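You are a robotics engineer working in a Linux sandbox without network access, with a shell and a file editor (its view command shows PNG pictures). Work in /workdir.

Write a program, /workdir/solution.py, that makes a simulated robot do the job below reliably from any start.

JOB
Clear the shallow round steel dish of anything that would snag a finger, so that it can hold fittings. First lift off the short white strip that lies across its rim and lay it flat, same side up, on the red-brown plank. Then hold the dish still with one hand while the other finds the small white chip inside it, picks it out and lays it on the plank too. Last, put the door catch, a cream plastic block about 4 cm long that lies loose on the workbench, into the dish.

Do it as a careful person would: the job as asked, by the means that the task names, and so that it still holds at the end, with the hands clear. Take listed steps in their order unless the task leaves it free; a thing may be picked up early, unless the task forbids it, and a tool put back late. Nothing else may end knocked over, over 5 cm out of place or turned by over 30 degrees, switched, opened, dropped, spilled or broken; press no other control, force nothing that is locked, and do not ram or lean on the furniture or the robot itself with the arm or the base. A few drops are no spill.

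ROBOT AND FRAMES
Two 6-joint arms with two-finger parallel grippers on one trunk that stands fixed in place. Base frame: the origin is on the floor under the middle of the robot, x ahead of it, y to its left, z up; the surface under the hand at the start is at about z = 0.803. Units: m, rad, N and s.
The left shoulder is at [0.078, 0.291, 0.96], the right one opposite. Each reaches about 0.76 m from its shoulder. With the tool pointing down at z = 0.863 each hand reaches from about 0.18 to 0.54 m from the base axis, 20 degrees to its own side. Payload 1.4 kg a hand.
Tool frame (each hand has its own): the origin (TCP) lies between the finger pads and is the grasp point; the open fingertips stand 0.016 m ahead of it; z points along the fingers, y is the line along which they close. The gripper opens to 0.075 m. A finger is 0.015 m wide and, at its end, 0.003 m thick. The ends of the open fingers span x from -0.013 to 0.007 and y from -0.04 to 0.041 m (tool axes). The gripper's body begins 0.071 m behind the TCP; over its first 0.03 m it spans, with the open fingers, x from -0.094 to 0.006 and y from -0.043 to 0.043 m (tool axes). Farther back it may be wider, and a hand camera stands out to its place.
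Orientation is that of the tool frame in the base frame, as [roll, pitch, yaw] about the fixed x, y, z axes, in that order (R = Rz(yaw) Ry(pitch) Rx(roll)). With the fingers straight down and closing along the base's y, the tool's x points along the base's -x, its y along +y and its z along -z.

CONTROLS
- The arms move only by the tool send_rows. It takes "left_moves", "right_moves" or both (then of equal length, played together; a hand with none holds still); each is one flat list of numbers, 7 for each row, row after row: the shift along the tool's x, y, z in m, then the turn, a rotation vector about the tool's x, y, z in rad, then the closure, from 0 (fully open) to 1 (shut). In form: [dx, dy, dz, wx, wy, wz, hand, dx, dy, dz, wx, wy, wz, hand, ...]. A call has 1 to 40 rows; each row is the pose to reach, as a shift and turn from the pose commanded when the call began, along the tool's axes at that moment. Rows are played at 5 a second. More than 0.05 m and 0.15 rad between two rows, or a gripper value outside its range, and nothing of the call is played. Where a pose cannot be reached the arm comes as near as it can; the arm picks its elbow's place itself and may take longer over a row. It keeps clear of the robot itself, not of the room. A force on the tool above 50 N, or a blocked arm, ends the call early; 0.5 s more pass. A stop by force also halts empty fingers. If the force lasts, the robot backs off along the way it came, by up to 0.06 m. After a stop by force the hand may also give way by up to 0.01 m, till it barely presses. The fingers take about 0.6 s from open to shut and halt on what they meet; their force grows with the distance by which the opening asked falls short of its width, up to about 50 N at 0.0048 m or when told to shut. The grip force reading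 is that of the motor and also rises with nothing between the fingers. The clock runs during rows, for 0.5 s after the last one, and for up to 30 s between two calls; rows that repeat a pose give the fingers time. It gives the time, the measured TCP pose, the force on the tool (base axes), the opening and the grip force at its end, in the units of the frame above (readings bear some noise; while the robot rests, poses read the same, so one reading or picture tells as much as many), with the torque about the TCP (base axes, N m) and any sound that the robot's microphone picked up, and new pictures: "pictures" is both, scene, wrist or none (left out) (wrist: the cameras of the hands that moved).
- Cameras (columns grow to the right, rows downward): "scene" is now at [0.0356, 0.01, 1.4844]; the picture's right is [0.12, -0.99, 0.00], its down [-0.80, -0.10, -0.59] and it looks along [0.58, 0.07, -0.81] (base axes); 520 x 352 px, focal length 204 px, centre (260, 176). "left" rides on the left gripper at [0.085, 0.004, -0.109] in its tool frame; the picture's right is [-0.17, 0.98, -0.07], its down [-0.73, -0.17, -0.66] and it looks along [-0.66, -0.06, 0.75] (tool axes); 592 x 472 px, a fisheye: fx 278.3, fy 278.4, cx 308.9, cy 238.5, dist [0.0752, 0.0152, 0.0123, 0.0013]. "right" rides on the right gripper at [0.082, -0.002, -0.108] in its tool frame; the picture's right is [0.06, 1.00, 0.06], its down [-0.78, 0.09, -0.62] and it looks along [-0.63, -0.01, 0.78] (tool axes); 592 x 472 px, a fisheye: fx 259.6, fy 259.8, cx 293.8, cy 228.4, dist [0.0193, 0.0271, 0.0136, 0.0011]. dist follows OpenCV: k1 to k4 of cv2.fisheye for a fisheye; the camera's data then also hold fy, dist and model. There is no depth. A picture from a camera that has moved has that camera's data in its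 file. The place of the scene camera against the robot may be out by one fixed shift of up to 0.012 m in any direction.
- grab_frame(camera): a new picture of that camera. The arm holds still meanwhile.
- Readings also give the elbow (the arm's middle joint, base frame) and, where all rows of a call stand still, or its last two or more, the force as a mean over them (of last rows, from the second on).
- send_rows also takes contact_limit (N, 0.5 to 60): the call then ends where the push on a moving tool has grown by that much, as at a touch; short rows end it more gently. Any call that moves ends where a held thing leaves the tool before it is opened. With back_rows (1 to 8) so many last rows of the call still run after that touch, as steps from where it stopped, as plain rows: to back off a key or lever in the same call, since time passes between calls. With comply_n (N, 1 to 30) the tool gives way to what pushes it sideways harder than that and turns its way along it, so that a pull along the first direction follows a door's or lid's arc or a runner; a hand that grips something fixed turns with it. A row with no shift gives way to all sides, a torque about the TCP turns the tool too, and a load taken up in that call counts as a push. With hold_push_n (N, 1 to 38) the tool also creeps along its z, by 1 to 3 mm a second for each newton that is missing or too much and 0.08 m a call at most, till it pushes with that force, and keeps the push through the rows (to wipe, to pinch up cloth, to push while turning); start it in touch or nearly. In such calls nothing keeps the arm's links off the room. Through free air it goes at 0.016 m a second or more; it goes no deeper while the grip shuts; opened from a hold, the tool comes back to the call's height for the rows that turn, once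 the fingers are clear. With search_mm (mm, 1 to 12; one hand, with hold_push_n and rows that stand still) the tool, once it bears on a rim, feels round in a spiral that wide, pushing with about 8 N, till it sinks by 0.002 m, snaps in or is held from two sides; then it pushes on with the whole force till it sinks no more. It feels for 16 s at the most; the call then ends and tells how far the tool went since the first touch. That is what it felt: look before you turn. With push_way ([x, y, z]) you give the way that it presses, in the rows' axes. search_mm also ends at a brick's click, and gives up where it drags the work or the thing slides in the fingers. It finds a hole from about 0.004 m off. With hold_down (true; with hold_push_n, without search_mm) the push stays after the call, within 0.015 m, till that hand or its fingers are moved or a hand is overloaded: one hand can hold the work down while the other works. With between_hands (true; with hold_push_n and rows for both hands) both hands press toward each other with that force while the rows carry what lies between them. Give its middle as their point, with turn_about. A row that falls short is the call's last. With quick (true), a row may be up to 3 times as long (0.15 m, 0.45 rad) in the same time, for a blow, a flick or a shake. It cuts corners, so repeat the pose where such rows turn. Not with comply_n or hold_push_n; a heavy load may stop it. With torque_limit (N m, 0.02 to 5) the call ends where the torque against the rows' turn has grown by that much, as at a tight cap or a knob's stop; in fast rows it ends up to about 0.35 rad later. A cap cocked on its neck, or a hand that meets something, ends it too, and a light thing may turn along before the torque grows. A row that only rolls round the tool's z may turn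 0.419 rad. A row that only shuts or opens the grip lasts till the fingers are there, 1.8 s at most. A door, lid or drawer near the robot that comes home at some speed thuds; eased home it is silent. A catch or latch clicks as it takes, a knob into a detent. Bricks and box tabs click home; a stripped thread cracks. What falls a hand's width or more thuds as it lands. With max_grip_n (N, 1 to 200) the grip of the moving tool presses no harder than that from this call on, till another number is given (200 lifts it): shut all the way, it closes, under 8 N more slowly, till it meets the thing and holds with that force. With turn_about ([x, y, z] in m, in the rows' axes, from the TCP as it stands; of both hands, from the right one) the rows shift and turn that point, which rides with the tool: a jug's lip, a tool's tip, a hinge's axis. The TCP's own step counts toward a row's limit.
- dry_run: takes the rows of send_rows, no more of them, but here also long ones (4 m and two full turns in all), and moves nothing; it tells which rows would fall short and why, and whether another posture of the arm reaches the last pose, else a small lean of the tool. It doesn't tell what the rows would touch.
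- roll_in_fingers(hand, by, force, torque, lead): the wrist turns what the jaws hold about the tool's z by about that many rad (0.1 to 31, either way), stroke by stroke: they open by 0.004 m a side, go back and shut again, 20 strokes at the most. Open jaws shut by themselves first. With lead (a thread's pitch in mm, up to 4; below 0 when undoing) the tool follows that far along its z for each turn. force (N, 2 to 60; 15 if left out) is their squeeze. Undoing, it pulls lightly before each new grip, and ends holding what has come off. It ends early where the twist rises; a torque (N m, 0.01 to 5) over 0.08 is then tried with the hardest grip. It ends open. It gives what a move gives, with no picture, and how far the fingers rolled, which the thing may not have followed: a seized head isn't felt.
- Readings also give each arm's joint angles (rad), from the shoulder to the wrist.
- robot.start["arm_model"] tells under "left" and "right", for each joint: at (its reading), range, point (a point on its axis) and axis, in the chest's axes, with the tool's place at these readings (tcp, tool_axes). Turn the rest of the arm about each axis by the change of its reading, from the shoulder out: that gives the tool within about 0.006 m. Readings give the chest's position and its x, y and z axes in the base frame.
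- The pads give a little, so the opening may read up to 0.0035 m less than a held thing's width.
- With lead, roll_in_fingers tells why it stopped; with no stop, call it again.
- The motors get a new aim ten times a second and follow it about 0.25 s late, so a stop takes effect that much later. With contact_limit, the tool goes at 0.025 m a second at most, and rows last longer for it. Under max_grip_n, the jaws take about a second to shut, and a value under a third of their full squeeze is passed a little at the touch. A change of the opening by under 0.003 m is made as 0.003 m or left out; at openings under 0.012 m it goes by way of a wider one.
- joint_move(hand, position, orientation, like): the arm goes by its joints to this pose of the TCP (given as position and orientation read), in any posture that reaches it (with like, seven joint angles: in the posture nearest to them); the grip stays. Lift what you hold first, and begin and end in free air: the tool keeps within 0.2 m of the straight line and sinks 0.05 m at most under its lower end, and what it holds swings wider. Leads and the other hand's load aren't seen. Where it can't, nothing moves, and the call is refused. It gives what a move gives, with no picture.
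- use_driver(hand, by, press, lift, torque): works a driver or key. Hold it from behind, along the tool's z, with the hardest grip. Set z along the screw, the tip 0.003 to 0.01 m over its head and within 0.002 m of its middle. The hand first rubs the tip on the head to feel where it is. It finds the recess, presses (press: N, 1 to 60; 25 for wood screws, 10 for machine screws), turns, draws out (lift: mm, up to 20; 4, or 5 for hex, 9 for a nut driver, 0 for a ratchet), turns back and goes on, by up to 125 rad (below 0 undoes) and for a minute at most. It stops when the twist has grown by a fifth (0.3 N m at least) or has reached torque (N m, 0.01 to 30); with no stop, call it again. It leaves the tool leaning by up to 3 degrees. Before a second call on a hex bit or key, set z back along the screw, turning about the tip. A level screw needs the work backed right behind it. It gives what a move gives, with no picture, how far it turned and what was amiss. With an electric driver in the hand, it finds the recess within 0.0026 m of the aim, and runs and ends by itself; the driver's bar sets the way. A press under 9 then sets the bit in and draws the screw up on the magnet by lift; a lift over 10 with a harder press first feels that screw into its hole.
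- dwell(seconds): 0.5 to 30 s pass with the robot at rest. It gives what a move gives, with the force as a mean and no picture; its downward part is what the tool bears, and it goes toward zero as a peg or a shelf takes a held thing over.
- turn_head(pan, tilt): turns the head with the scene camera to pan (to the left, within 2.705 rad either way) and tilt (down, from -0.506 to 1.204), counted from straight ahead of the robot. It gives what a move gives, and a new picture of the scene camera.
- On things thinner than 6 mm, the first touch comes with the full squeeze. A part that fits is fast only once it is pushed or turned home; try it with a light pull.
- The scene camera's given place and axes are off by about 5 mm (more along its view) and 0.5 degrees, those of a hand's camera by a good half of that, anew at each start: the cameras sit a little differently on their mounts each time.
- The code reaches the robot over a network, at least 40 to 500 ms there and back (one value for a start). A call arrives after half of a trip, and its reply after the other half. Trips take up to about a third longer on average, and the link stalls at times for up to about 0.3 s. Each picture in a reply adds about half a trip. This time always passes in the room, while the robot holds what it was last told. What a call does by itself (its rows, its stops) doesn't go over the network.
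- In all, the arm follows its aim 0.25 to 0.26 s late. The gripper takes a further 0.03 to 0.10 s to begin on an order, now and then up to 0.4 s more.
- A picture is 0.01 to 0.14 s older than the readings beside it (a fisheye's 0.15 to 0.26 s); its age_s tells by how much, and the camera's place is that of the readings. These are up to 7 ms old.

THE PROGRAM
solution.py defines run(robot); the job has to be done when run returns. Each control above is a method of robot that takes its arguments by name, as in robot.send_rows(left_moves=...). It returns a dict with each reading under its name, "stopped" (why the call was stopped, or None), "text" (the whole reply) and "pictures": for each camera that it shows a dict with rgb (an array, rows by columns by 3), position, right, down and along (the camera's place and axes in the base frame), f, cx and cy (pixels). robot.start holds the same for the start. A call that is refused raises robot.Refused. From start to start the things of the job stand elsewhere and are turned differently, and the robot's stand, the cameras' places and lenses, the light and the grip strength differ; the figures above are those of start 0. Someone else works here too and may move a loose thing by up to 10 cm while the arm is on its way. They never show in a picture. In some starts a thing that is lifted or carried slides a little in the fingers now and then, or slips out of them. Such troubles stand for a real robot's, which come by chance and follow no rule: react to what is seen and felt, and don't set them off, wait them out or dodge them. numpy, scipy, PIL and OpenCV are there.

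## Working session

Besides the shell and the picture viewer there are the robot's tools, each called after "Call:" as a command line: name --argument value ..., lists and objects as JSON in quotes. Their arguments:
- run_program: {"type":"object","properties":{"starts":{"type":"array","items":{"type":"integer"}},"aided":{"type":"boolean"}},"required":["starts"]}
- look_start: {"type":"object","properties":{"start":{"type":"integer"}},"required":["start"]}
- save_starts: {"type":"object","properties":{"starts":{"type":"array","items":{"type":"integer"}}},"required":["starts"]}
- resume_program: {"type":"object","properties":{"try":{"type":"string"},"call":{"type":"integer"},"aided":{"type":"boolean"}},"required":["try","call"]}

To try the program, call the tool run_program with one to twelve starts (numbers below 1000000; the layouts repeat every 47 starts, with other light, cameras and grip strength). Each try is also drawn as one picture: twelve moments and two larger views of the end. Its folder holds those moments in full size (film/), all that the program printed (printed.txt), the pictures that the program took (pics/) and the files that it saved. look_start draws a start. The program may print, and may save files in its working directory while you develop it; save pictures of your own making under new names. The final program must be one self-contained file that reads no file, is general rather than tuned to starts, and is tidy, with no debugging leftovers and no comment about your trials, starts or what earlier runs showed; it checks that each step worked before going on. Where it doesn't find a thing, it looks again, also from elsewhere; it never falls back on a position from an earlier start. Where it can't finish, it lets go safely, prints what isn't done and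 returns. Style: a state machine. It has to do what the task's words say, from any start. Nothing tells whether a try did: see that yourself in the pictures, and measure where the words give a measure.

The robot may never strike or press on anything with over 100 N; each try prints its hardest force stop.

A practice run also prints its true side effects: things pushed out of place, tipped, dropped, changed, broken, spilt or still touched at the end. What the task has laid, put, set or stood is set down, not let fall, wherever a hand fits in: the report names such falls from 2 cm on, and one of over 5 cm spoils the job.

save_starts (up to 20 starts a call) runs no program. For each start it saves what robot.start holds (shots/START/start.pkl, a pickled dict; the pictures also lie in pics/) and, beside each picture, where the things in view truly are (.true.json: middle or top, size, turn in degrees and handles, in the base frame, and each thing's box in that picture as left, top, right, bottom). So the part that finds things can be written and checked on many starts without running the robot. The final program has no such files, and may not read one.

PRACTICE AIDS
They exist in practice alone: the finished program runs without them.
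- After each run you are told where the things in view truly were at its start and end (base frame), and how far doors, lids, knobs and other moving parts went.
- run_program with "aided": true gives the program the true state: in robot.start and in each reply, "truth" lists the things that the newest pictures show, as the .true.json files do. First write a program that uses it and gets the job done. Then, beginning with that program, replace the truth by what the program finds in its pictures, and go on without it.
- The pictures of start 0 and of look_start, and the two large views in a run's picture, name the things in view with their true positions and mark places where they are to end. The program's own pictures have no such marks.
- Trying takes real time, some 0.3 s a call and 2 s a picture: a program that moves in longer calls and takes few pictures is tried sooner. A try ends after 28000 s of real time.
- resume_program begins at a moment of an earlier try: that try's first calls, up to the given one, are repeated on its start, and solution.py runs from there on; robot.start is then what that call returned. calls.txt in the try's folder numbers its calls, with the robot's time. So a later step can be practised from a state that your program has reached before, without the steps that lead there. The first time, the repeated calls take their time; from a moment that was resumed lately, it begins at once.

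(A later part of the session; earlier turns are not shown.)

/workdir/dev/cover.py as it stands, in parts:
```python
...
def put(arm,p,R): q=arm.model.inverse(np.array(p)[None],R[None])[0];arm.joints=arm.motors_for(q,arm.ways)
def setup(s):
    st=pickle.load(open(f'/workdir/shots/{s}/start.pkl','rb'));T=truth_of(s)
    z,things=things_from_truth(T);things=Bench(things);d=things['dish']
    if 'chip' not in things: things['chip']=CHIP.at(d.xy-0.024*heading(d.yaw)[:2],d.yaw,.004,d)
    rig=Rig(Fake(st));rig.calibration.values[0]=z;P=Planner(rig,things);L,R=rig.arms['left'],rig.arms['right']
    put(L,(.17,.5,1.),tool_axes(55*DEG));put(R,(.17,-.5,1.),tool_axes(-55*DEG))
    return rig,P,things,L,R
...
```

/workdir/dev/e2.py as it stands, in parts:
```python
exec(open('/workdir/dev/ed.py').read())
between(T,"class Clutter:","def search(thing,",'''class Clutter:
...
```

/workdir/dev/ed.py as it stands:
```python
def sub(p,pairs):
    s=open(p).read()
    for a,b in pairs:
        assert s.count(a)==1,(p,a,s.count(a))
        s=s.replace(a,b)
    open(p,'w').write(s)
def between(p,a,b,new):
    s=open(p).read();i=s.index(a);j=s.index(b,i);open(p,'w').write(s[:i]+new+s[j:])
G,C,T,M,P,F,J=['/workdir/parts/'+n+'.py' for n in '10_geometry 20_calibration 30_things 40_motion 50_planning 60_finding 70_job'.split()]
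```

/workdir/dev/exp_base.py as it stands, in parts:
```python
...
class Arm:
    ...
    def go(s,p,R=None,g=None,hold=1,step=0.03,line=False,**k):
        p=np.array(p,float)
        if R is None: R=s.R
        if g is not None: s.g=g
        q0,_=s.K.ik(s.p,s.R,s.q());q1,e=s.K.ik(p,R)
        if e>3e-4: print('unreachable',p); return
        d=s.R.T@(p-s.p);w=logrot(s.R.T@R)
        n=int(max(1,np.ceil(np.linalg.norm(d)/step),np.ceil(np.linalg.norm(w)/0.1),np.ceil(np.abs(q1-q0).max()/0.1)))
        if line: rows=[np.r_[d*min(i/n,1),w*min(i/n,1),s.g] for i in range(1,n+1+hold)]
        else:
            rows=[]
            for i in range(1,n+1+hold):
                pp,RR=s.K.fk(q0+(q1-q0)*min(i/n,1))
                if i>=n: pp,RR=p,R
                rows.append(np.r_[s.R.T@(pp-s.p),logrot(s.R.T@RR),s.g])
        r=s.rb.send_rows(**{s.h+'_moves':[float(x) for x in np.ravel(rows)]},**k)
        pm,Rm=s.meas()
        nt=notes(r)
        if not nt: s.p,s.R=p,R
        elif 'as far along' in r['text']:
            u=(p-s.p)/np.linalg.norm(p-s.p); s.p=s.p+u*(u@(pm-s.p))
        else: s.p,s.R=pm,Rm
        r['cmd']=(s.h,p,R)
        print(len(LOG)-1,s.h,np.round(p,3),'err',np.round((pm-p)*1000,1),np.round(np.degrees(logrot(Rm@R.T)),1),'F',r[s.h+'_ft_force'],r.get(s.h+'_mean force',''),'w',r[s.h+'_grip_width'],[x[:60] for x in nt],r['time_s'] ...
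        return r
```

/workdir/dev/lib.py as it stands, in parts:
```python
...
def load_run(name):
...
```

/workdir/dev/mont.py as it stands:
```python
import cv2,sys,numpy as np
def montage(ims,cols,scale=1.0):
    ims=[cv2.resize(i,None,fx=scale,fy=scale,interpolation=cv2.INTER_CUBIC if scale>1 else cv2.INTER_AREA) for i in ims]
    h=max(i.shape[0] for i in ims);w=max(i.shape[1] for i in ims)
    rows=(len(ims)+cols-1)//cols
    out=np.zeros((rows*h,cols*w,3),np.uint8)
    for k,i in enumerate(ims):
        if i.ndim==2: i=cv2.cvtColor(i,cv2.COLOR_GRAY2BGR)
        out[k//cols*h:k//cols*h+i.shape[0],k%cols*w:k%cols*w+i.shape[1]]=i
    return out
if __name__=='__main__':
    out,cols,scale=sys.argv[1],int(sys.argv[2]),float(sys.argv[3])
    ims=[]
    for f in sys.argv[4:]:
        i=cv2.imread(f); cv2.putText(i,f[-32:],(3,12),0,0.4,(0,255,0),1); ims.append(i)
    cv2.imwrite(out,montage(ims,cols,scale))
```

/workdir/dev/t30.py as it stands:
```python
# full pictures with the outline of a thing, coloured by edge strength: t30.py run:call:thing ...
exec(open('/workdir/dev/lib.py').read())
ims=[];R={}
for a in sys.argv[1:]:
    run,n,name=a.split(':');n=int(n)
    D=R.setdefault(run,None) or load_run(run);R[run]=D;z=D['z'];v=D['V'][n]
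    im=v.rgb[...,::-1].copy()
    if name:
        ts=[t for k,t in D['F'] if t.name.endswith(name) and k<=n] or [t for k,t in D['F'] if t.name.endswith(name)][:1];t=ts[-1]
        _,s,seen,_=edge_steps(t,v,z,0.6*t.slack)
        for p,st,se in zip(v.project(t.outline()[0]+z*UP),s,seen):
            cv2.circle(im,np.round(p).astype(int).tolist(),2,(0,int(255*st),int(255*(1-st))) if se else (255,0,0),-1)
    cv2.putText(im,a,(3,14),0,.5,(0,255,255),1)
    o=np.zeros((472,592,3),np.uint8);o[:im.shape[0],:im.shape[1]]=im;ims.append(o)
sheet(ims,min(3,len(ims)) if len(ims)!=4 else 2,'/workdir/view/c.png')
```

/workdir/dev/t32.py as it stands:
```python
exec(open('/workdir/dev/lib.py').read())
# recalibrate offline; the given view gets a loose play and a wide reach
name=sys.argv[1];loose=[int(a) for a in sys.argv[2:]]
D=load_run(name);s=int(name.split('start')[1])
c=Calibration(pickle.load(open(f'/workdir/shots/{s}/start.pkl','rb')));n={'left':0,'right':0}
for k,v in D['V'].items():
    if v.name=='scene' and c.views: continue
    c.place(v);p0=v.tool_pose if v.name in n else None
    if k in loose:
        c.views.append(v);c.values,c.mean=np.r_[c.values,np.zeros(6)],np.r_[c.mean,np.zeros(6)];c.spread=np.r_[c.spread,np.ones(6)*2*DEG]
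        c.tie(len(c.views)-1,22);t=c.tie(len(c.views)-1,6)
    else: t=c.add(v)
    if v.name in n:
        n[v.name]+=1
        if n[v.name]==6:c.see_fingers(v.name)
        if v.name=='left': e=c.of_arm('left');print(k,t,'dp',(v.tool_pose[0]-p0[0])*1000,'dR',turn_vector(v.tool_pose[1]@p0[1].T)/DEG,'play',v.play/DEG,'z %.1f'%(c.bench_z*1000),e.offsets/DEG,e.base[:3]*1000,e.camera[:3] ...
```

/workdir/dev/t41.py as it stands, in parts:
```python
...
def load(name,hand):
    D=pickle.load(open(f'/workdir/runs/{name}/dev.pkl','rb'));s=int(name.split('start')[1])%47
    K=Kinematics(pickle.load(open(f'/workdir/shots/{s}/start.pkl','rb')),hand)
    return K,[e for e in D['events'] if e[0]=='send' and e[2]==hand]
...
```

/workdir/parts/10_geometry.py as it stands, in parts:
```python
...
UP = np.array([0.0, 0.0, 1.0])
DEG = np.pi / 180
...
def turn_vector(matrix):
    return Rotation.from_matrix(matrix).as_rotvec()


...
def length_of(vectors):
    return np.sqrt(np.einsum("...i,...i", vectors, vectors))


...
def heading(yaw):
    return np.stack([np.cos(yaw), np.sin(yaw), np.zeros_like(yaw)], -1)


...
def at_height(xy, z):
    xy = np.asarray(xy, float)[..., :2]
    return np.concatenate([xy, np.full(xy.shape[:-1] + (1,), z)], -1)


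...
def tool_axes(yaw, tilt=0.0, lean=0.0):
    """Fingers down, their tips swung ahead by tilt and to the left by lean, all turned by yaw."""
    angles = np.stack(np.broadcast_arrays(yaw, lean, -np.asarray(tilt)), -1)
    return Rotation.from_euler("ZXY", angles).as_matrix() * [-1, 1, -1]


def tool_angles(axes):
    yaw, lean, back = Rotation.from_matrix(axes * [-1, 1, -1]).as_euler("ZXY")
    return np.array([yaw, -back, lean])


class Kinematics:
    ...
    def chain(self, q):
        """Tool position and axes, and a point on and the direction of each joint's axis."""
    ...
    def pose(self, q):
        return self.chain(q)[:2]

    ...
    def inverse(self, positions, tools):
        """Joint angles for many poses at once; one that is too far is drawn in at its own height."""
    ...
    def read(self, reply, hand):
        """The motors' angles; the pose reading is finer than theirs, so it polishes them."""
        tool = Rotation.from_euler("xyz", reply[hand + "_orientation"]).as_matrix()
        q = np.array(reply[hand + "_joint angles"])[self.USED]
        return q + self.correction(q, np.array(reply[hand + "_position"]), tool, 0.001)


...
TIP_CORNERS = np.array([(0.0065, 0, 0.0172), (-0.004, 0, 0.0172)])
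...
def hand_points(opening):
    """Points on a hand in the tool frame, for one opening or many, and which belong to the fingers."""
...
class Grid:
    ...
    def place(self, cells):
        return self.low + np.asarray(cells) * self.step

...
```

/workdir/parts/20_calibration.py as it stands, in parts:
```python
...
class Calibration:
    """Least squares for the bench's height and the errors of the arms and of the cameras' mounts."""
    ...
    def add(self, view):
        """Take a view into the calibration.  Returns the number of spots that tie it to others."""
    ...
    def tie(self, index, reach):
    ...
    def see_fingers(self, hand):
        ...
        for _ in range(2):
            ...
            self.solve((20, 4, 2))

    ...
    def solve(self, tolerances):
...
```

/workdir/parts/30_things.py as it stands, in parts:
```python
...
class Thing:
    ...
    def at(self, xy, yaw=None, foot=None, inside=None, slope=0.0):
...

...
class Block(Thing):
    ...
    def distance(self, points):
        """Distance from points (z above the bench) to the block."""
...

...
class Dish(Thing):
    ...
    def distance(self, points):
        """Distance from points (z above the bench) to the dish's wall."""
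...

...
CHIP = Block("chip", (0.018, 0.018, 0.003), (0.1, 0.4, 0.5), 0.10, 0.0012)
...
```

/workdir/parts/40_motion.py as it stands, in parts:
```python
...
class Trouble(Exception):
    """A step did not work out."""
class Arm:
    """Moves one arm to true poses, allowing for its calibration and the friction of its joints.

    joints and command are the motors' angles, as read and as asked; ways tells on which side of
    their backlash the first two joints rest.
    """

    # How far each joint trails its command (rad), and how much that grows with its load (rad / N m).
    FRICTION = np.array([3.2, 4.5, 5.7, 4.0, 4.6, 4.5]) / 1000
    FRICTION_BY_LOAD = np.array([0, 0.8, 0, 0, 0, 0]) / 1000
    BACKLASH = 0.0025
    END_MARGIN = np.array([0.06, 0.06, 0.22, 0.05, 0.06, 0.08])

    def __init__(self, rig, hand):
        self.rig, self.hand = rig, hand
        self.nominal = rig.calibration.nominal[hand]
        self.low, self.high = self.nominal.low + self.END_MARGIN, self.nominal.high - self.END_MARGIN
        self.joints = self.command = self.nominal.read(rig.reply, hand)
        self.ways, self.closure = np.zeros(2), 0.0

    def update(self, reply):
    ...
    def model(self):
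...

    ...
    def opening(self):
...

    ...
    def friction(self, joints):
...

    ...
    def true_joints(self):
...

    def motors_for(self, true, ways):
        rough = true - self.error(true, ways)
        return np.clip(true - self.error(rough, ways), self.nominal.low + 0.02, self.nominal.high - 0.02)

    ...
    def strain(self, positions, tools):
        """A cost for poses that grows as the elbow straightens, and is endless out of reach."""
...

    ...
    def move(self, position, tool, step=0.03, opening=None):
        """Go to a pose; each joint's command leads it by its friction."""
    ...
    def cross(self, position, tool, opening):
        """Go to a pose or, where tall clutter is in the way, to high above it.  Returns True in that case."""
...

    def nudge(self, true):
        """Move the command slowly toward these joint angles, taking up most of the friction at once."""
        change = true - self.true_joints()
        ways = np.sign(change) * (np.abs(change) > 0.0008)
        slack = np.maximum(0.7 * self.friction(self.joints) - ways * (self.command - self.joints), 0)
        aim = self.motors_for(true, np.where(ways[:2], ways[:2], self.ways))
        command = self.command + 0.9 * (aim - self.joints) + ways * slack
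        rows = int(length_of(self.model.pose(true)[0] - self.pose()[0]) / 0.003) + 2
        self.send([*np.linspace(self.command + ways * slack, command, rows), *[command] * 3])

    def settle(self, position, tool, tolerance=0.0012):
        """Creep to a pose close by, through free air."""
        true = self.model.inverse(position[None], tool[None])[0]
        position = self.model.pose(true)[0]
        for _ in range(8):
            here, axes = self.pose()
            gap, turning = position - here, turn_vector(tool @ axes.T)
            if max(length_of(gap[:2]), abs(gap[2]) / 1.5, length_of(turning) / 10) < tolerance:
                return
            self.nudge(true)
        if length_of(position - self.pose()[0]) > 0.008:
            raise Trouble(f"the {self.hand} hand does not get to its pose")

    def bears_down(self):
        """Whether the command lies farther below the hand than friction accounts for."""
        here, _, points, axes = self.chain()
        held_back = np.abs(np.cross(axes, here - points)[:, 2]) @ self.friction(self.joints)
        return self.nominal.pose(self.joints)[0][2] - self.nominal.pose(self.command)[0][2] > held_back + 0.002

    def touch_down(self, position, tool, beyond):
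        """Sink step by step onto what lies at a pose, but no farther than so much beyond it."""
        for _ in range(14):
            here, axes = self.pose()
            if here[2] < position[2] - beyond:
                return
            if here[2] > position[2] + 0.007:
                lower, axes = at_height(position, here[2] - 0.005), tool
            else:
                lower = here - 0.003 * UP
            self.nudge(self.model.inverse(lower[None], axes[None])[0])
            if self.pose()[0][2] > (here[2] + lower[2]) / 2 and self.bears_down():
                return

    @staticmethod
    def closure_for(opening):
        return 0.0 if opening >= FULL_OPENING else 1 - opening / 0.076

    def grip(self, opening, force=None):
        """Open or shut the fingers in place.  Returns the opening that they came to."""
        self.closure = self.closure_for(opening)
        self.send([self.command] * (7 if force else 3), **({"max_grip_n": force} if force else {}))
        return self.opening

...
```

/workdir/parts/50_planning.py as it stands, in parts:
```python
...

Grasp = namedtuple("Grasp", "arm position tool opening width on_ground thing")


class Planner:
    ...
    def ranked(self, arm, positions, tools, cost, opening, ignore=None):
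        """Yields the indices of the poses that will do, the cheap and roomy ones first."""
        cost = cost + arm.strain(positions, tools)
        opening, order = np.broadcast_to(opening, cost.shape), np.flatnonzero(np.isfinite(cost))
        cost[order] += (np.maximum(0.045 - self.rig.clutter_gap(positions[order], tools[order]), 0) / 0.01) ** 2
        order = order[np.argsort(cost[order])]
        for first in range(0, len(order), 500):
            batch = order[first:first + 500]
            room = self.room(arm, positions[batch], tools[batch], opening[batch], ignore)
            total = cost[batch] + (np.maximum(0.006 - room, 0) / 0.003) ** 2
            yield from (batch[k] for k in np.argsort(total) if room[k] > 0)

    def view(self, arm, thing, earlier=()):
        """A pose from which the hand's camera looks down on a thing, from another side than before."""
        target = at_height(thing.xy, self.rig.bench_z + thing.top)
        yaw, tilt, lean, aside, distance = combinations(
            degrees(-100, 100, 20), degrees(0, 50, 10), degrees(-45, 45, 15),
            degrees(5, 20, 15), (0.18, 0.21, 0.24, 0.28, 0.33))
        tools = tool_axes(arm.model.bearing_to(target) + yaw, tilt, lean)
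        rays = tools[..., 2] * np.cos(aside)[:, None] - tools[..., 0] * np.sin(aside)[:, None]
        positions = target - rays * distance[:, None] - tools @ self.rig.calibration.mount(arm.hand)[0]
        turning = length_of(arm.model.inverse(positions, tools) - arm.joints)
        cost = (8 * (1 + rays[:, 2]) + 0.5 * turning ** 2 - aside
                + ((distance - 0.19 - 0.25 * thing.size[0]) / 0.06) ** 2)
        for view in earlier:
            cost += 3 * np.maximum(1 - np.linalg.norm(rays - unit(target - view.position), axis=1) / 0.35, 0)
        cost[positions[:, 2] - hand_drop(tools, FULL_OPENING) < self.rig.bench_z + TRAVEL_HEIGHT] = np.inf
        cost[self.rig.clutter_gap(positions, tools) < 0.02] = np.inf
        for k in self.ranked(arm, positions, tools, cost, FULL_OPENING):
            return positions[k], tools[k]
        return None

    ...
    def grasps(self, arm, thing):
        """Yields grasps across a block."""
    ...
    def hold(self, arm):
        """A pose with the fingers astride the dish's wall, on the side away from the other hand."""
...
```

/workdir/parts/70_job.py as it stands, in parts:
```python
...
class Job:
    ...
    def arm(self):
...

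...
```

```bash
cd /workdir && cat > dev/t42.py <<'E'
# what limits the chip grasp
__name__='x';exec(open('/workdir/dev/cover.py').read())
np.set_printoptions(precision=0)
def best(rig,P,things,L,R,th):
    got={}
    def ranked(arm,positions,tools,cost,opening,ignore=None):
        ok=np.flatnonzero(np.isfinite(cost+arm.strain(positions,tools)))
        if not len(ok): got['s']='unreachable';return []
        room=P.room(arm,positions[ok],tools[ok],opening[ok],ignore);k=ok[room.argmax()]
        local,f=hand_points(opening[k]);pts=local@tools[k].T+positions[k]-rig.bench_z*UP;sl=.03*length_of(local-TIP_CORNERS[0])
        parts=dict(bench=np.where(f,9,pts[:,2])-sl,hand=L.distance(pts+rig.bench_z*UP)-.015-sl,dish=things['dish'].distance(pts)-sl)
        got['s']='room %.1f ang %s open %.0f '%(room.max()*1000,tool_angles(tools[k])/DEG,opening[k]*1000)+' '.join('%s %.1f@%s'%(n,v.min()*1000,local[v.argmin()]*1000) for n,v in parts.items() if v.min()<.006)
        return []
    old=P.ranked;P.ranked=ranked;list(P.grasps(R,th));P.ranked=old
    return got['s']
for s in map(int,sys.argv[1:]):
    rig,P,things,L,R=setup(s);d=things['dish'];pl=things['plank'];things['strip']=things['strip'].at(pl.xy,pl.yaw,pl.top)
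    put(L,*P.hold(L));print(s,d.xy*1000)
    for r,a,yaw in [(.024,270,0),(.028,260,-5),(.032,270,0),(.024,270,25),(.024,270,45),(0,0,0),(0,0,45)]+[(.03,a,y) for a in (0,90,180,225) for y in (0,40)]:
        th=CHIP.at(d.xy+r*heading(a*DEG)[:2],yaw*DEG,.004,d);things['chip']=th
        print('  ',r,a,yaw,best(rig,P,things,L,R,th))
E
timeout 500 python dev/t42.py 22 25 0
```

```text
22 [636.  20.]
   0.024 270 0 room 1.8 ang [ 5. 42.  0.] open 25 hand 5.4@[ -44.   45. -100.] dish 1.8@[  6. -25. -25.]
   0.028 260 -5 room -0.9 ang [-0. 42.  0.] open 25 hand 5.5@[ -44.   45. -100.] dish -0.9@[  6. -25. -25.]
   0.032 270 0 room -0.3 ang [20. 51.  0.] open 31 bench 0.7@[ 117.  -16. -123.] dish -0.3@[  6. -16.   9.]
   0.024 270 25 room 2.6 ang [10. 42.  0.] open 27 dish 2.6@[  6. -26. -25.]
   0.024 270 45 room 0.9 ang [25. 42.  0.] open 28 dish 0.9@[  6. -27. -25.]
   0 0 0 room -2.9 ang [20. 51.  0.] open 28 bench 0.7@[ 117.  -16. -123.] hand -2.9@[-44.  45. -68.] dish 2.8@[  6.  33. -40.]
   0 0 45 room 3.3 ang [30. 45.  0.] open 27 hand 3.3@[-94.  45. -68.]
   0.03 0 0 room -2.9 ang [20. 51.  0.] open 28 bench 0.7@[ 117.  -16. -123.] hand -2.9@[  6.  38. -56.] dish -0.7@[ -5. -17.  17.]
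   0.03 0 40 room 5.1 ang [30. 48.  0.] open 26 dish 5.1@[  6. -16.  17.]
   0.03 90 0 room -18.7 ang [20. 45.  0.] open 28 hand -18.7@[-44.  45. -84.] dish -2.4@[  6.  27. -25.]
   0.03 90 40 room -16.2 ang [60. 51.  0.] open 28 bench 0.7@[ 117.  -16. -123.] hand -16.2@[-92.  38. -56.] dish 3.2@[ 6. 17. 17.]
   0.03 180 0 room -1.1 ang [70. 45.  0.] open 28 hand 2.3@[-92.  38. -56.] dish -1.1@[ 6. 14. 17.]
   0.03 180 40 room -0.3 ang [50. 48.  0.] open 32 hand -0.3@[-92.  40. -56.] dish -0.2@[  6. -16. -25.]
   0.03 225 0 room -0.2 ang [10. 39.  0.] open 36 hand 4.9@[ -10.   35. -180.] dish -0.2@[  6. -18.   9.]
   0.03 225 40 room 2.2 ang [35. 36.  0.] open 25 hand 3.9@[-94.  45. -68.] dish 2.2@[  6. -25. -25.]
25 [571.  41.]
   0.024 270 0 room 4.8 ang [70. 36.  0.] open 28 dish 4.8@[  6. -27. -25.]
   0.028 260 -5 room 5.0 ang [70. 33.  0.] open 27 dish 5.0@[  6. -26. -25.]
   0.032 270 0 room 0.5 ang [75. 36.  0.] open 27 dish 0.5@[  6. -23. -18.]
   0.024 270 25 room 4.7 ang [25. 33.  0.] open 24 dish 4.7@[  6. -15.  17.]
   0.024 270 45 room 5.5 ang [45. 33. -0.] open 24 dish 5.5@[  6. -25. -25.]
   0 0 0 room 8.1 ang [75. 42.  0.] open 27 
   0 0 45 room 4.3 ang [25. 48.  0.] open 28 hand 4.3@[-94.  45. -68.] dish 5.2@[  6. -33. -40.]
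   0.03 0 0 room 4.8 ang [20. 48.  0.] open 28 hand 4.8@[  6.  30. -32.]
   0.03 0 40 room 5.6 ang [20. 48.  0.] open 28 dish 5.6@[ -5. -17.  17.]
   0.03 90 0 room -7.1 ang [85. 51.  0.] open 35 bench 0.7@[ 117.  -16. -123.] hand -7.1@[-16.  22.   5.]
   0.03 90 40 room -10.5 ang [60. 51.  0.] open 38 bench 0.7@[ 117.  -16. -123.] hand -10.5@[-13.  23.   9.] dish -0.8@[ 6. 22. 17.]
   0.03 180 0 room 0.7 ang [-0. 39.  0.] open 24 hand 0.7@[-46.  28. -32.] dish 1.5@[  6.  25. -25.]
   0.03 180 40 room 0.2 ang [50. 42.  0.] open 32 dish 0.2@[-5. 19. 17.]
   0.03 225 0 room 1.9 ang [20. 27.  0.] open 28 dish 1.9@[  6. -17.  17.]
   0.03 225 40 room 4.4 ang [20. 27.  0.] open 28 hand 4.4@[-94.  45. -68.] dish 4.4@[  6. -17.  17.]
0 [495. 116.]
   0.024 270 0 room 10.0 ang [85. 33.  0.] open 25 
   0.028 260 -5 room 10.1 ang [80. 30. -0.] open 25 
   0.032 270 0 room 5.6 ang [70. 27.  0.] open 28 dish 5.6@[  6. -27. -25.]
   0.024 270 25 room 7.0 ang [25. 33.  0.] open 24 
   0.024 270 45 room 7.6 ang [35. 30.  0.] open 26 
   0 0 0 room 16.0 ang [95. 42.  0.] open 25 
   0 0 45 room 10.4 ang [65. 45.  0.] open 28 
   0.03 0 0 room 7.4 ang [20. 48.  0.] open 28 
   0.03 0 40 room 7.7 ang [20. 48.  0.] open 28 
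   0.03 90 0 room -1.0 ang [95. 51.  0.] open 35 bench 0.7@[ 117.  -16. -123.] hand -1.0@[-16.  22.   5.]
   0.03 90 40 room -10.4 ang [60. 51.  0.] open 38 bench 0.7@[ 117.  -16. -123.] hand -10.4@[-16.  24.   5.] dish 1.3@[ 6. 22. 17.]
   0.03 180 0 room 3.3 ang [-0. 36.  0.] open 24 hand 3.3@[-94.  45. -68.] dish 5.3@[  6.  25. -25.]
   0.03 180 40 room 0.6 ang [60. 36.  0.] open 28 hand 2.2@[-92.  38. -56.] dish 0.6@[  6.  27. -25.]
   0.03 225 0 room 4.0 ang [70. 27.  0.] open 28 hand 4.5@[-92.  38. -56.] dish 4.0@[ 6. 17. 17.]
   0.03 225 40 room 6.5 ang [20. 27.  0.] open 28 
```

```bash
cd /workdir && cat > dev/t43.py <<'E'
# simulate settle variants with per-call command noise and friction play
__name__='x';exec(open('/workdir/dev/cover.py').read())
np.set_printoptions(precision=1)
rig,P,things,L,R=setup(22);K=R.nominal;rng=np.random.default_rng(0);S={}
def send(self,commands,**k):
    tcp,_,pts,ax=K.chain(commands[-1]);J=np.vstack([np.cross(ax,tcp-pts).T,ax.T])
    n=np.linalg.solve(J,rng.normal(0,[.00045]*3+[.0025]*3));f=self.friction(self.joints)*S['f']
    for c in commands: self.joints=np.clip(self.joints,c+n-f,c+n+f)
    self.command=commands[-1]
Arm.send=send
FOLD=np.array([0,-.5,1,-.5,0,0])
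def make(mode,gain=.9,share=.7):
    def nudge(self,true):
        change=true-self.true_joints();fr=self.friction(self.joints);lead=self.command-self.joints
        w=1/(1+((self.joints[2]-K.low[2]+.1)/.8)**2*1.0)
        if mode in('clip',): lead=lead-(lead[2]-np.clip(lead[2],-1.5*fr[2],1.5*fr[2]))*FOLD
        if mode in('w','wc'): lead=lead-w*lead[2]*FOLD
        ways=np.sign(change)*(np.abs(change)>0.0008)
        slack=np.maximum(share*fr-ways*lead,0)
        if mode=='noslack': slack*=0
        if mode=='wc': slack*=(1-w)
        aim=self.motors_for(true,np.where(ways[:2],ways[:2],self.ways)*0)
        d=aim-self.joints
        if mode=='cart':
            d=d-w*d[2]*FOLD;ways=np.sign(d)*(np.abs(d)>.0008);slack=np.maximum(share*fr-ways*(lead-w*lead[2]*FOLD),0)
        command=self.joints+lead+gain*d+ways*slack
        self.send([self.joints+lead+ways*slack,command])
    return nudge
for tag,p,tool in (('far',np.array([.642,0,.812]),tool_axes(10*DEG,45*DEG)),('mid',np.array([.57,0,.812]),tool_axes(60*DEG,35*DEG)),('near',np.array([.47,0,.812]),tool_axes(85*DEG,21*DEG))):
  true=R.model.inverse(p[None],tool[None])[0];print(tag,true[2]-K.low[2])
  for a in [('old',),('clip',),('w',),('w',.9,.4),('w',.7,.5),('wc',),('noslack',),('noslack',.6),('cart',),('cart',.7,.4)]:
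    Arm.nudge=make(*a);E=[]
    for t in range(60):
        S['f']=rng.uniform(.8,1.4,6);put(R,p+.04*UP,tool);R.command=R.joints.copy();R.move(p,tool,.015);e=[]
        for i in range(12): e.append(R.pose()[0]-p);R.nudge(true)
        E.append(e)
    E=np.array(E)*1000;ok=(np.hypot(E[...,0],E[...,1])<1.2)&(np.abs(E[...,2])<1.8)
    print('  ',a,'rms',np.sqrt((E[:,3:]**2).mean((0,1))),'first',np.sqrt((E[:,0]**2).mean(0)),'ok%',100*ok[:,1:].mean().round(2),'by4/8',100*ok[:,:5].any(1).mean().round(2),100*ok[:,:9].any(1).mean().round(2))
E
timeout 550 python dev/t43.py
```

```text
far 0.3014300824055284
   ('old',) rms [1.2 0.9 3.8] first [0.5 0.5 1.8] ok% 37.0 by4/8 88.0 97.0
   ('clip',) rms [0.9 0.7 2.5] first [0.6 0.5 1.8] ok% 46.0 by4/8 95.0 98.0
   ('w',) rms [1.  0.7 2.8] first [0.7 0.4 2.1] ok% 45.0 by4/8 92.0 98.0
   ('w', 0.9, 0.4) rms [1.1 0.8 3.1] first [0.5 0.4 1.8] ok% 35.0 by4/8 90.0 95.0
   ('w', 0.7, 0.5) rms [1.  0.8 2.9] first [0.6 0.4 1.9] ok% 42.0 by4/8 90.0 98.0
   ('wc',) rms [1.2 0.8 4. ] first [0.6 0.4 1.8] ok% 28.000000000000004 by4/8 83.0 95.0
   ('noslack',) rms [1.6 1.1 5.8] first [0.6 0.4 2. ] ok% 25.0 by4/8 83.0 98.0
   ('noslack', 0.6) rms [1.5 0.9 5.2] first [0.7 0.4 2. ] ok% 24.0 by4/8 90.0 95.0
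   ('cart',) rms [1.  0.7 3.2] first [0.6 0.5 2.1] ok% 41.0 by4/8 90.0 95.0
   ('cart', 0.7, 0.4) rms [1.  0.7 3.2] first [0.7 0.4 1.8] ok% 37.0 by4/8 92.0 100.0
mid 0.5397210606176451
   ('old',) rms [0.9 0.7 2.1] first [0.6 0.4 1.4] ok% 56.00000000000001 by4/8 98.0 100.0
   ('clip',) rms [0.9 0.6 1.9] first [0.7 0.4 1.5] ok% 52.0 by4/8 95.0 97.0
   ('w',) rms [0.9 0.6 1.8] first [0.6 0.5 1.7] ok% 56.00000000000001 by4/8 98.0 100.0
   ('w', 0.9, 0.4) rms [0.9 0.6 2. ] first [0.5 0.5 1.5] ok% 55.00000000000001 by4/8 93.0 98.0
   ('w', 0.7, 0.5) rms [0.9 0.6 1.8] first [0.7 0.4 1.7] ok% 60.0 by4/8 93.0 100.0
   ('wc',) rms [0.9 0.7 2.3] first [0.6 0.5 1.5] ok% 44.0 by4/8 90.0 97.0
   ('noslack',) rms [1.3 0.8 3.5] first [0.6 0.5 1.6] ok% 27.0 by4/8 80.0 93.0
   ('noslack', 0.6) rms [1.2 0.6 3.5] first [0.7 0.3 1.6] ok% 34.0 by4/8 87.0 95.0
   ('cart',) rms [0.9 0.6 1.7] first [0.6 0.4 1.4] ok% 56.99999999999999 by4/8 97.0 100.0
   ('cart', 0.7, 0.4) rms [0.9 0.6 2.1] first [0.6 0.4 1.5] ok% 46.0 by4/8 97.0 98.0
near 0.7643283058967264
   ('old',) rms [0.9 0.7 1.4] first [0.6 0.5 1.4] ok% 60.0 by4/8 98.0 100.0
   ('clip',) rms [0.8 0.7 1.3] first [0.6 0.6 1.3] ok% 68.0 by4/8 100.0 100.0
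   ('w',) rms [0.8 0.6 1.3] first [0.5 0.7 1.4] ok% 70.0 by4/8 98.0 100.0
   ('w', 0.9, 0.4) rms [0.8 0.6 1.5] first [0.7 0.6 1.4] ok% 61.0 by4/8 95.0 100.0
   ('w', 0.7, 0.5) rms [0.8 0.6 1.4] first [0.5 0.7 1.3] ok% 67.0 by4/8 97.0 100.0
   ('wc',) rms [0.8 0.6 1.5] first [0.6 0.5 1.4] ok% 61.0 by4/8 100.0 100.0
   ('noslack',) rms [1.1 0.8 2.5] first [0.6 0.5 1.1] ok% 36.0 by4/8 88.0 98.0
   ('noslack', 0.6) rms [1.1 0.7 2.5] first [0.7 0.7 1.5] ok% 33.0 by4/8 87.0 93.0
   ('cart',) rms [0.7 0.7 1.3] first [0.6 0.6 1.2] ok% 68.0 by4/8 98.0 100.0
   ('cart', 0.7, 0.4) rms [0.8 0.6 1.6] first [0.6 0.7 1.3] ok% 56.99999999999999 by4/8 92.0 98.0
```

```bash
cd /workdir && python - <<'E'
exec(open('dev/ed.py').read())
between(M,'    def nudge(self, true):','    def bears_down(self):','''    def nudge(self, true):
        """Move the command slowly toward these joint angles, taking up most of the friction at once.

        A lead of the elbow well beyond its friction is only scatter, which a nearly straight arm magnifies.
        """
        change, friction, lead = true - self.true_joints(), self.friction(self.joints), self.command - self.joints
        lead -= (lead[2] - np.clip(lead[2], -1.5 * friction[2], 1.5 * friction[2])) * self.FOLDING
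        ways = np.sign(change) * (np.abs(change) > 0.0008)
        start = self.joints + lead + ways * np.maximum(0.7 * friction - ways * lead, 0)
        end = start + 0.9 * (self.motors_for(true, np.where(ways[:2], ways[:2], self.ways)) - self.joints)
        rows = int(length_of(self.model.pose(true)[0] - self.pose()[0]) / 0.003) + 2
        self.send([*np.linspace(start, end, rows), *[end] * 3])

    def settle(self, position, tool, tolerance=0.0012):
        """Creep to a pose close by, through free air."""
        true = self.joints_for(position, tool)
        position = self.model.pose(true)[0]
        for allowed in tolerance * np.geomspace(1, 3, 18):
            here, axes = self.pose()
            gap, turning = position - here, turn_vector(tool @ axes.T)
            if max(length_of(gap[:2]), abs(gap[2]) / 1.5, length_of(turning) / 10) < allowed:
                return
            self.nudge(true)
        raise Trouble(f"the {self.hand} hand does not get to its pose")

''')
between(M,'    def touch_down(self','    @staticmethod\n    def closure_for','''    def touch_down(self, position, tool, beyond):
        """Sink step by step onto what lies at a pose, but no farther than so much beyond it."""
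        sinking = self.joints_for(position - 0.003 * UP, tool) - self.joints_for(position, tool)
        for _ in range(16):
            z = self.pose()[0][2]
            if z < position[2] - beyond:
                return
            if z > position[2] + 0.007:
                self.nudge(self.joints_for(at_height(position, z - 0.005), tool))
            else:
                self.send([self.command + sinking] * 3)
            if self.pose()[0][2] > z - 0.0015 and self.bears_down():
                return

''')
sub(M,[('''    BACKLASH = 0.0025
''','''    BACKLASH = 0.0025
    FOLDING = np.array([0, -0.5, 1, -0.5, 0, 0])
'''),('''    def motors_for(self''','''    def joints_for(self, position, tool):
        return self.model.inverse(position[None], tool[None])[0]

    def motors_for(self''')])
between(P,'        order = order[np.argsort(cost[order])]','    def view(self','''        order, waiting = order[np.argsort(cost[order])], []
        for first in range(0, len(order), 500):
            batch = order[first:first + 500]
            room = self.room(arm, positions[batch], tools[batch], opening[batch], ignore)
            total = cost[batch] + (np.maximum(0.006 - room, 0) / 0.002) ** 2 + 30 * (room < 0)
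            waiting = sorted(waiting + list(zip(total[room > -BRUSH], batch[room > -BRUSH])))
            while waiting and (waiting[0][0] <= cost[batch[-1]] or batch[-1] == order[-1]):
                yield waiting.pop(0)[1]

''')
sub(P,[('''
Grasp = namedtuple''','''# How much of the safety margins a pose may use up where no other will do.
BRUSH = 0.003

Grasp = namedtuple''')])
E
timeout 550 python dev/cover.py chip 0 2 4 13 7 22
for f in runs/01[0-3]*; do grep -H -B1 " pic [lr].* ties [0-9] \| pic [lr].* ties [12][0-9] " $f/dev.txt | grep -v "^--" | sed 's/runs.//; s/.dev.txt.//; s/  */ /g; s/err.*//; s/bench.*//' | paste - - ; done | awk '{$1=$1};1' | head -70
```

```text
0 [0.49 0.12] 1/16 bad 2s [(0.032, 90, 67, 'none', 'v')]
2 [ 0.42 -0.06] 1/16 bad 5s [(0.032, 90, 48, 'none', 'v')]
4 [ 0.51 -0.01] 1/16 bad 3s [(0.032, 90, 53, 'none', 'v')]
13 [0.56 0.08] 2/16 bad 2s [(0.032, 45, 77, 'none', 'v'), (0.032, 90, 78, 'none', 'v')]
7 [0.62 0.06] 4/16 bad 2s [(0.015, 90, 19, 'none', 'v'), (0.032, 0, 80, 'none', 'v'), (0.032, 45, 38, 'none', 'v'), (0.032, 90, 53, 'none', 'v')]
22 [0.64 0.02] 4/16 bad 2s [(0.015, 90, 69, 'none', 'v'), (0.015, 135, 19, 'none', 'v'), (0.032, 90, 62, 'none', 'v'), (0.032, 135, 16, 'none', 'v')]
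010_start20 TRUTH chip [0.634, 0.011, 0.809] 93.0 tilt 0 [0.807, 0.811] [0.019, 0.019, 0.003] 010_start20 #10 pic left ties 29
010_start22 #8 move l to [420. 280.] h 162.1 ang [-0. 8. 0.] 010_start22 #9 pic left ties 27
010_start22 #49 move r to [639.9 -22.4] h 68.3 ang [ 73.8 48. -12. ] 010_start22 #50 pic right ties 8
010_start22 #98 move r to [643.3 1.1] h 59.9 ang [10.4 45. -0. ] 010_start22 #99 pic right ties 23
010_start7 #86 move r to [621.9 29.5] h 59.9 ang [ 7.3 45. 0. ] 010_start7 #87 pic right ties 23
011_start20 TRUTH chip [0.634, 0.011, 0.809] 93.0 tilt 0 [0.807, 0.811] [0.019, 0.019, 0.003] 011_start20 #10 pic left ties 29
011_start4 #144 move l to [498. -2.8] h 56.0 ang [-30. 15. 0.] 011_start4 #145 pic left ties 0
011_start6 #8 move l to [420. 280.] h 162.1 ang [-0. 8. 0.] 011_start6 #9 pic left ties 29
011_start6 #163 move l to [696.3 382.4] h 90.9 ang [ 82.1 10. -45. ] 011_start6 #164 pic left ties 0
011_start6 #187 move l to [557.9 141.3] h 59.8 ang [-32.1 15. 0. ] 011_start6 #188 pic left ties 26
012_start11 #43 move r to [485.6 28.6] h 59.8 ang [91.8 24. 0. ] 012_start11 #44 pic right ties 9
012_start17 #122 move r to [421.7 -28.2] h 74.8 ang [128.3 -0. 0. ] 012_start17 #123 pic right ties 7
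012_start6 #8 move l to [420. 280.] h 162.1 ang [-0. 8. 0.] 012_start6 #9 pic left ties 26
013_start14 #8 move l to [420. 280.] h 162.1 ang [-0. 8. 0.] 013_start14 #9 pic left ties 23
013_start14 #43 move r to [623.2 14.7] h 68.3 ang [ 85.1 51. -12. ] 013_start14 #44 pic right ties 0
013_start14 #84 move r to [614.2 34.5] h 59.9 ang [ 4.2 45. 0. ] 013_start14 #85 pic right ties 0
013_start14 #90 move r to [614.2 34.4] h 59.9 ang [ 4.2 45. 0. ] 013_start14 #91 pic right ties 20
013_start20 #137 move l to [514.7 175.2] h 59.8 ang [-112.8 33. 0. ] 013_start20 #138 pic left ties 24
013_start22 #8 move l to [420. 280.] h 162.1 ang [-0. 8. 0.] 013_start22 #9 pic left ties 29
013_start22 #93 move r to [641.9 -0.1] h 59.9 ang [10.8 45. 0. ] 013_start22 #94 pic right ties 29
013_start23 #8 move l to [420. 280.] h 162.1 ang [-0. 8. 0.] 013_start23 #9 pic left ties 28
013_start26 TRUTH chip [0.496, 0.041, 0.807] 96.0 tilt 0 [0.805, 0.809] [0.019, 0.019, 0.003] 013_start26 #9 pic left ties 27
013_start7 #45 move r to [626.2 19.9] h 68.3 ang [ 78.1 51. -12. ] 013_start7 #46 pic right ties 21
013_start7 #136 move r to [620.6 30. ] h 59.9 ang [ 6.7 45. 0. ] 013_start7 #137 pic right ties 18
```

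```bash
cd /workdir && sed -i "s/if v.name=='left': e=c.of_arm('left');print/if k in loose: e=c.of_arm(v.name);print/" dev/t32.py && (timeout 200 python dev/t32.py 013_start14 44 85 91 & timeout 200 python dev/t32.py 013_start7 46 137; wait); (timeout 200 python dev/t32.py 012_start11 44 & timeout 200 python dev/t32.py 011_start4 145; wait); grep "still" runs/013_start14/dev.txt | head -5; python dev/t30.py 013_start14:44:strip 013_start14:85:dish 013_start14:91:dish 013_start7:137:dish
```

```text
44 89 dp [-0.23 -6.94 -4.41] dR [-0.1   0.59 -0.51] play [-0.56 -1.48  3.54 -1.4  -0.12 -0.02] z 799.8 [ 0.03  0.47  0.32  1.54 -0.39 -2.38] [ 4.58  0.2  -0.65] [ 1.7  -0.22 -2.85]
85 52 dp [-0.96 -5.78 -3.23] dR [-0.09  0.44 -0.57] play [-0.39 -1.97  4.33 -1.83 -0.03  0.26] z 800.3 [ 0.05  0.53  0.31  1.53 -0.39 -2.35] [ 4.26  0.1  -0.27] [ 1.51 -0.24 -2.93]
91 55 dp [-0.53 -5.25 -2.59] dR [-0.05  0.49 -0.49] play [-0.4  -1.34  2.96 -1.09 -0.13  0.23] z 800.2 [ 0.06  0.59  0.27  1.51 -0.38 -2.35] [ 4.14  0.09 -0.23] [ 1.58 -0.25 -3.  ]
46 29 dp [ 1.03 -0.49 -2.98] dR [0.19 0.17 0.08] play [-0.16  0.71 -0.68  0.06 -0.34 -0.02] z 794.3 [ 0.15  0.12  0.01 -2.92  0.98 -4.46] [-2.84  0.7  -0.18] [-2.2  -0.08  1.91]
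137 31 dp [ 4.4  -4.08 -1.63] dR [ 0.05 -0.12 -0.12] play [-0.56  0.69 -0.9  -0.04 -0.26 -0.37] z 794.3 [ 0.13  0.04  0.03 -3.04  1.11 -4.51] [-3.24  1.    0.21] [-2.11 -0.06  1.6 ]
44 168 dp [-7.01  1.25  0.78] dR [-0.02  0.27  0.23] play [ 0.53 -1.83  3.25 -1.28 -0.05  0.34] z 790.3 [-0.35  0.31 -0.16  4.59 -1.75 -3.59] [ 8.78 -1.6  -0.96] [ 0.17 -0.5  -4.94]
145 241 dp [-9.49 -0.87 -0.3 ] dR [ 0.1   0.32 -0.07] play [ 0.64 -3.77  7.31 -3.2   0.04  0.57] z 798.4 [ 0.    0.43 -0.2   4.07  0.44  1.55] [ 6.43 -0.49 -1.73] [ 5.9   3.11 -1.63]
      still strip True before 0.24 1.00 after 0.34 1.00 shift [4.8 3.2]
      still plank True before 0.53 0.70 after 0.51 0.72 shift [-5.3  8.3]
      still plank True before 0.99 0.72 after 0.99 0.78 shift [-0.5  4.3]
      still dish True before 0.98 0.98 after 1.00 0.98 shift [-1.1  2. ]
      still dish False before 0.24 0.85 after 0.93 0.85 shift [4.4 8. ]
```

View /workdir/view/c.png

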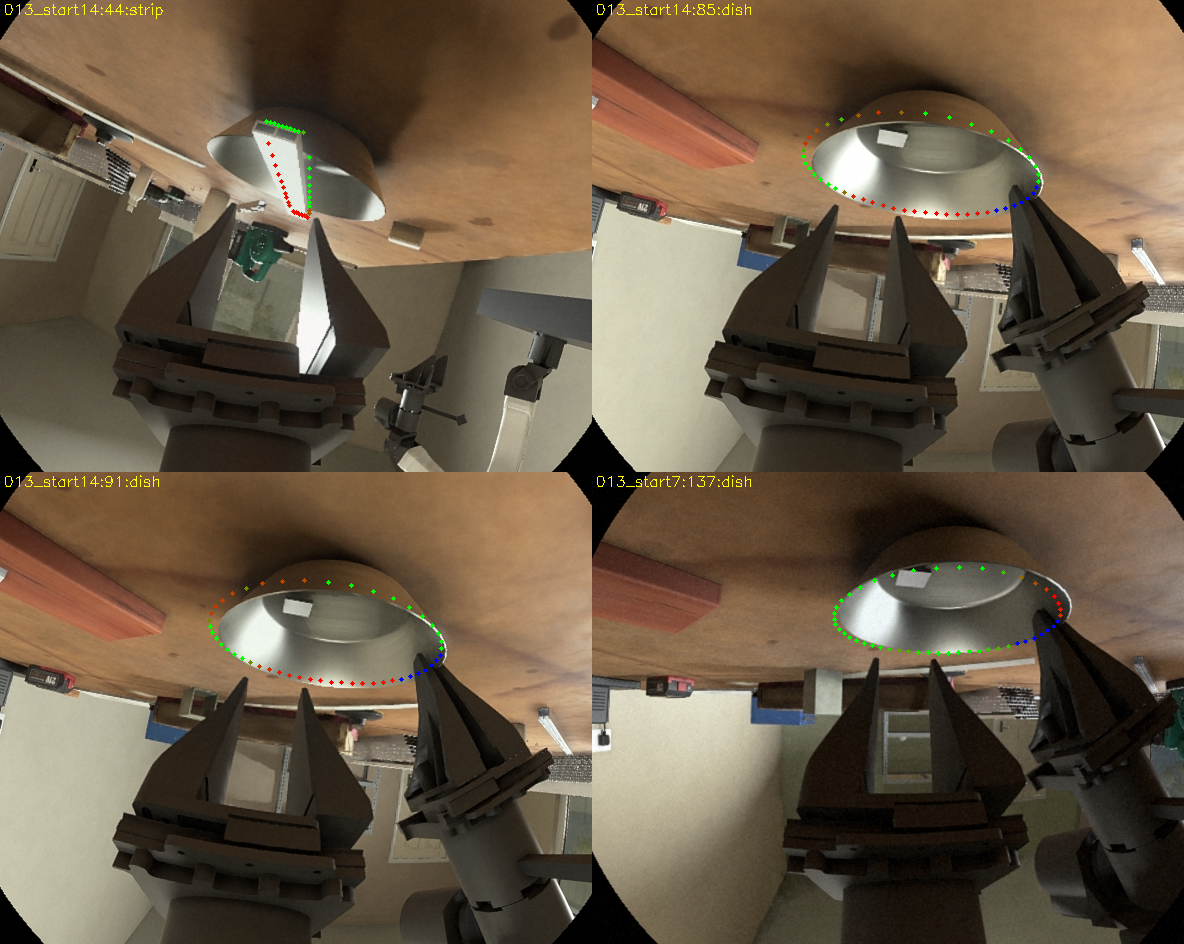

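```bash
cd /workdir && cat > dev/t44.py <<'E'
exec(open('/workdir/dev/lib.py').read())
# for every hand view of a run: pose offset found with a loose own play (others as they were), and reading checks
name=sys.argv[1];D=load_run(name);s=int(name.split('start')[1])
c=Calibration(pickle.load(open(f'/workdir/shots/{s}/start.pkl','rb')));n={'left':0,'right':0}
np.set_printoptions(precision=1)
for k,v in D['V'].items():
    if v.name=='scene' and c.views: continue
    c.place(v)
    if v.name in n and min(n.values())>=6:
        p0=v.tool_pose;cam0=v.position;c2=copy.copy(c);c2.views=[copy.copy(u) for u in c.views]+[copy.copy(v)];c2.textures=dict(c.textures);u=c2.views[-1]
        c2.values,c2.mean=np.r_[c.values,np.zeros(6)],np.r_[c.mean,np.zeros(6)];c2.spread=np.r_[c.spread,np.ones(6)*4*DEG]
        c2.tie(len(c.views),22);t2=c2.tie(len(c.views),6)
        p,R=c.nominal[v.name].pose(v.joints);r=D['calls'][k-2][2]
        print(k,v.name[0],t2,'at',(p0[0]*1000).round().astype(int),(tool_angles(p0[1])/DEG).round().astype(int),'w%d'%(v.opening*1000),'dtcp',(u.tool_pose[0]-p0[0])*1000,'dcam',(u.position-cam0)*1000,'dR',turn_vector(u.tool_pose[1]@p0[1].T)/DEG,'given %.1f'%np.linalg.norm((v.given_position-p-R@c.mounts[v.name][0])*1000),'loads',v.loads)
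    c.add(v)
    if v.name in n:
        n[v.name]+=1
        if n[v.name]==6:c.see_fingers(v.name)
print(np.ptp([r['chest position'] for _,_,r in D['calls'] if 'chest position' in r],axis=0)*1000)
E
timeout 500 python dev/t44.py 013_start14 | sed 's/  */ /g; s/\[ /[/g'
```

```text
40 r 152 at [588 -23 946] [-67 0 30] w75 dtcp [0. -0.7 0.7] dcam [0. -0.7 0.6] dR [0. -0. -0.] given 0.4 loads [1. 1. 11.5 0.9 0. 0.4]
42 r 158 at [572 37 934] [-68 0 30] w75 dtcp [0. -0.3 0.3] dcam [-0.1 -0.2 0.1] dR [-0. -0.1 -0. ] given 0.2 loads [1. 1. 11.9 0.9 -0. -0.2]
44 r 77 at [622 15 882] [85 51 -12] w42 dtcp [-1. -7. -4.3] dcam [-2.4 -7. -4.2] dR [0. 0.5 -0.6] given 0.4 loads [-1. 1. 13. 1. 0.3 1. ]
62 r 103 at [482 -216 921] [90 0 -30] w74 dtcp [-0.6 -0. -0.1] dcam [-0.5 0. 0. ] dR [-0. 0.1 0. ] given 0.4 loads [1. 1. 7.3 0.9 -0.1 -1. ]
64 r 171 at [489 -169 944] [110 0 -15] w74 dtcp [-0.7 -0. 0.4] dcam [-1.2 0. 0.5] dR [-0. -0.2 -0.1] given 0.4 loads [1. 1. 8.6 0.6 -0. -0.6]
68 l 131 at [607 148 950] [57 0 -30] w75 dtcp [1.2 0.4 0.8] dcam [1.4 0.5 1. ] dR [-0.1 0.1 -0. ] given 0.3 loads [1. 1. 11.4 0.9 0.1 1. ]
70 l 119 at [586 84 913] [77 0 -30] w75 dtcp [0.2 0.1 0.3] dcam [0.1 0.3 0.3] dR [-0.1 -0. -0.1] given 0.4 loads [1. -1. 10.7 0.9 0. 0.2]
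72 l 110 at [596 131 896] [13 15 -30] w29 dtcp [0.5 -0.4 0.2] dcam [0.5 -0.4 0.2] dR [0. -0. 0.] given 0.5 loads [-1. 1. 11.9 0.8 0.2 1. ]
81 r 168 at [591 -22 947] [-67 0 30] w74 dtcp [-0.4 -0.4 0.1] dcam [-0.5 -0.5 0.1] dR [0. -0. 0.] given 0.4 loads [1. 1. 11.6 0.9 0. 0.4]
83 r 123 at [571 36 935] [-67 0 30] w74 dtcp [0.2 0. 0.3] dcam [0.2 0.1 0.3] dR [-0. -0. -0.] given 0.2 loads [1. 1. 11.8 0.9 -0. -0.1]
85 r 44 at [613 33 876] [4 45 0] w30 dtcp [-1.5 -6. -3.4] dcam [-1.6 -4.5 -2.5] dR [-0.1 0.3 -0.6] given 0.5 loads [1. 1. 13.1 1.1 -0.1 -1. ]
87 r 203 at [587 -22 944] [-67 0 29] w75 dtcp [-0.2 0.5 -0.5] dcam [-0. 0.8 -0.5] dR [-0.1 0.1 -0.1] given 0.9 loads [-1. -1. 11.5 0.9 0. 0.4]
89 r 153 at [570 34 936] [-67 0 30] w75 dtcp [0. 0.3 0. ] dcam [-0.1 0.4 -0.1] dR [-0. -0.1 -0. ] given 0.6 loads [1. 1. 11.8 0.9 -0. -0.1]
91 r 52 at [611 34 878] [4 45 0] w29 dtcp [1.6 -4.2 -3.7] dcam [0.9 -3.5 -2.6] dR [-0. 0.4 -0.3] given 0.6 loads [1. 1. 13. 1.1 -0.1 -1. ]
111 r 88 at [633 -161 894] [-65 0 30] w75 dtcp [-0.4 -0.4 -1.5] dcam [-0.4 -0.7 -1.3] dR [0.1 0.1 0.1] given 0.4 loads [-1. 1. 11.8 0.9 0.1 1. ]
113 r 77 at [622 -137 898] [-85 10 30] w75 dtcp [-0.4 0.1 0. ] dcam [-0.4 0.2 -0.2] dR [-0. -0.1 -0. ] given 0.4 loads [1. -1. 11.2 0.9 -0.1 -1. ]
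120 l 147 at [604 146 946] [57 0 -29] w75 dtcp [0.3 -0.1 -0.2] dcam [0.3 0.2 -0.1] dR [-0.1 0. -0.1] given 0.2 loads [-1. -1. 11.4 0.9 0.1 1. ]
122 l 157 at [584 82 914] [77 0 -30] w75 dtcp [0.1 -0.1 -0.1] dcam [0. -0. -0.1] dR [-0. -0. 0.] given 0.2 loads [1. -1. 10.7 0.9 0. 0.2]
128 l 157 at [501 240 920] [63 0 -15] w75 dtcp [-0.1 2.4 0. ] dcam [0.4 2.1 0.1] dR [0. 0.1 0.3] given 0.5 loads [-1. 1. 9.2 0.5 0.1 1. ]
130 l 156 at [489 171 878] [26 30 0] w35 dtcp [-0.4 -0.6 -0.4] dcam [-0.4 -0.8 -0.5] dR [0.1 -0. 0.1] given 0.4 loads [1. -1. 9. 0.7 -0.2 -1. ]
140 l 103 at [609 68 876] [-20 30 0] w18 dtcp [-3.7 0.3 -1.5] dcam [-3.5 0.4 -1.2] dR [0.1 0.1 -0.1] given 0.7 loads [1. 1. 12.7 0.9 -0. -0.1]
147 l 190 at [605 146 946] [57 0 -30] w75 dtcp [0.2 -0.4 0.2] dcam [0.1 -0.3 0.2] dR [-0. -0. -0.] given 0.4 loads [-1. -1. 11.3 0.9 0.1 1. ]
149 l 176 at [586 82 911] [77 0 -30] w75 dtcp [0.2 -0.1 0.1] dcam [0.1 0.1 0.1] dR [-0.1 -0. -0. ] given 0.4 loads [1. -1. 10.7 0.9 0. 0.1]
[0. 0. 0.]
```

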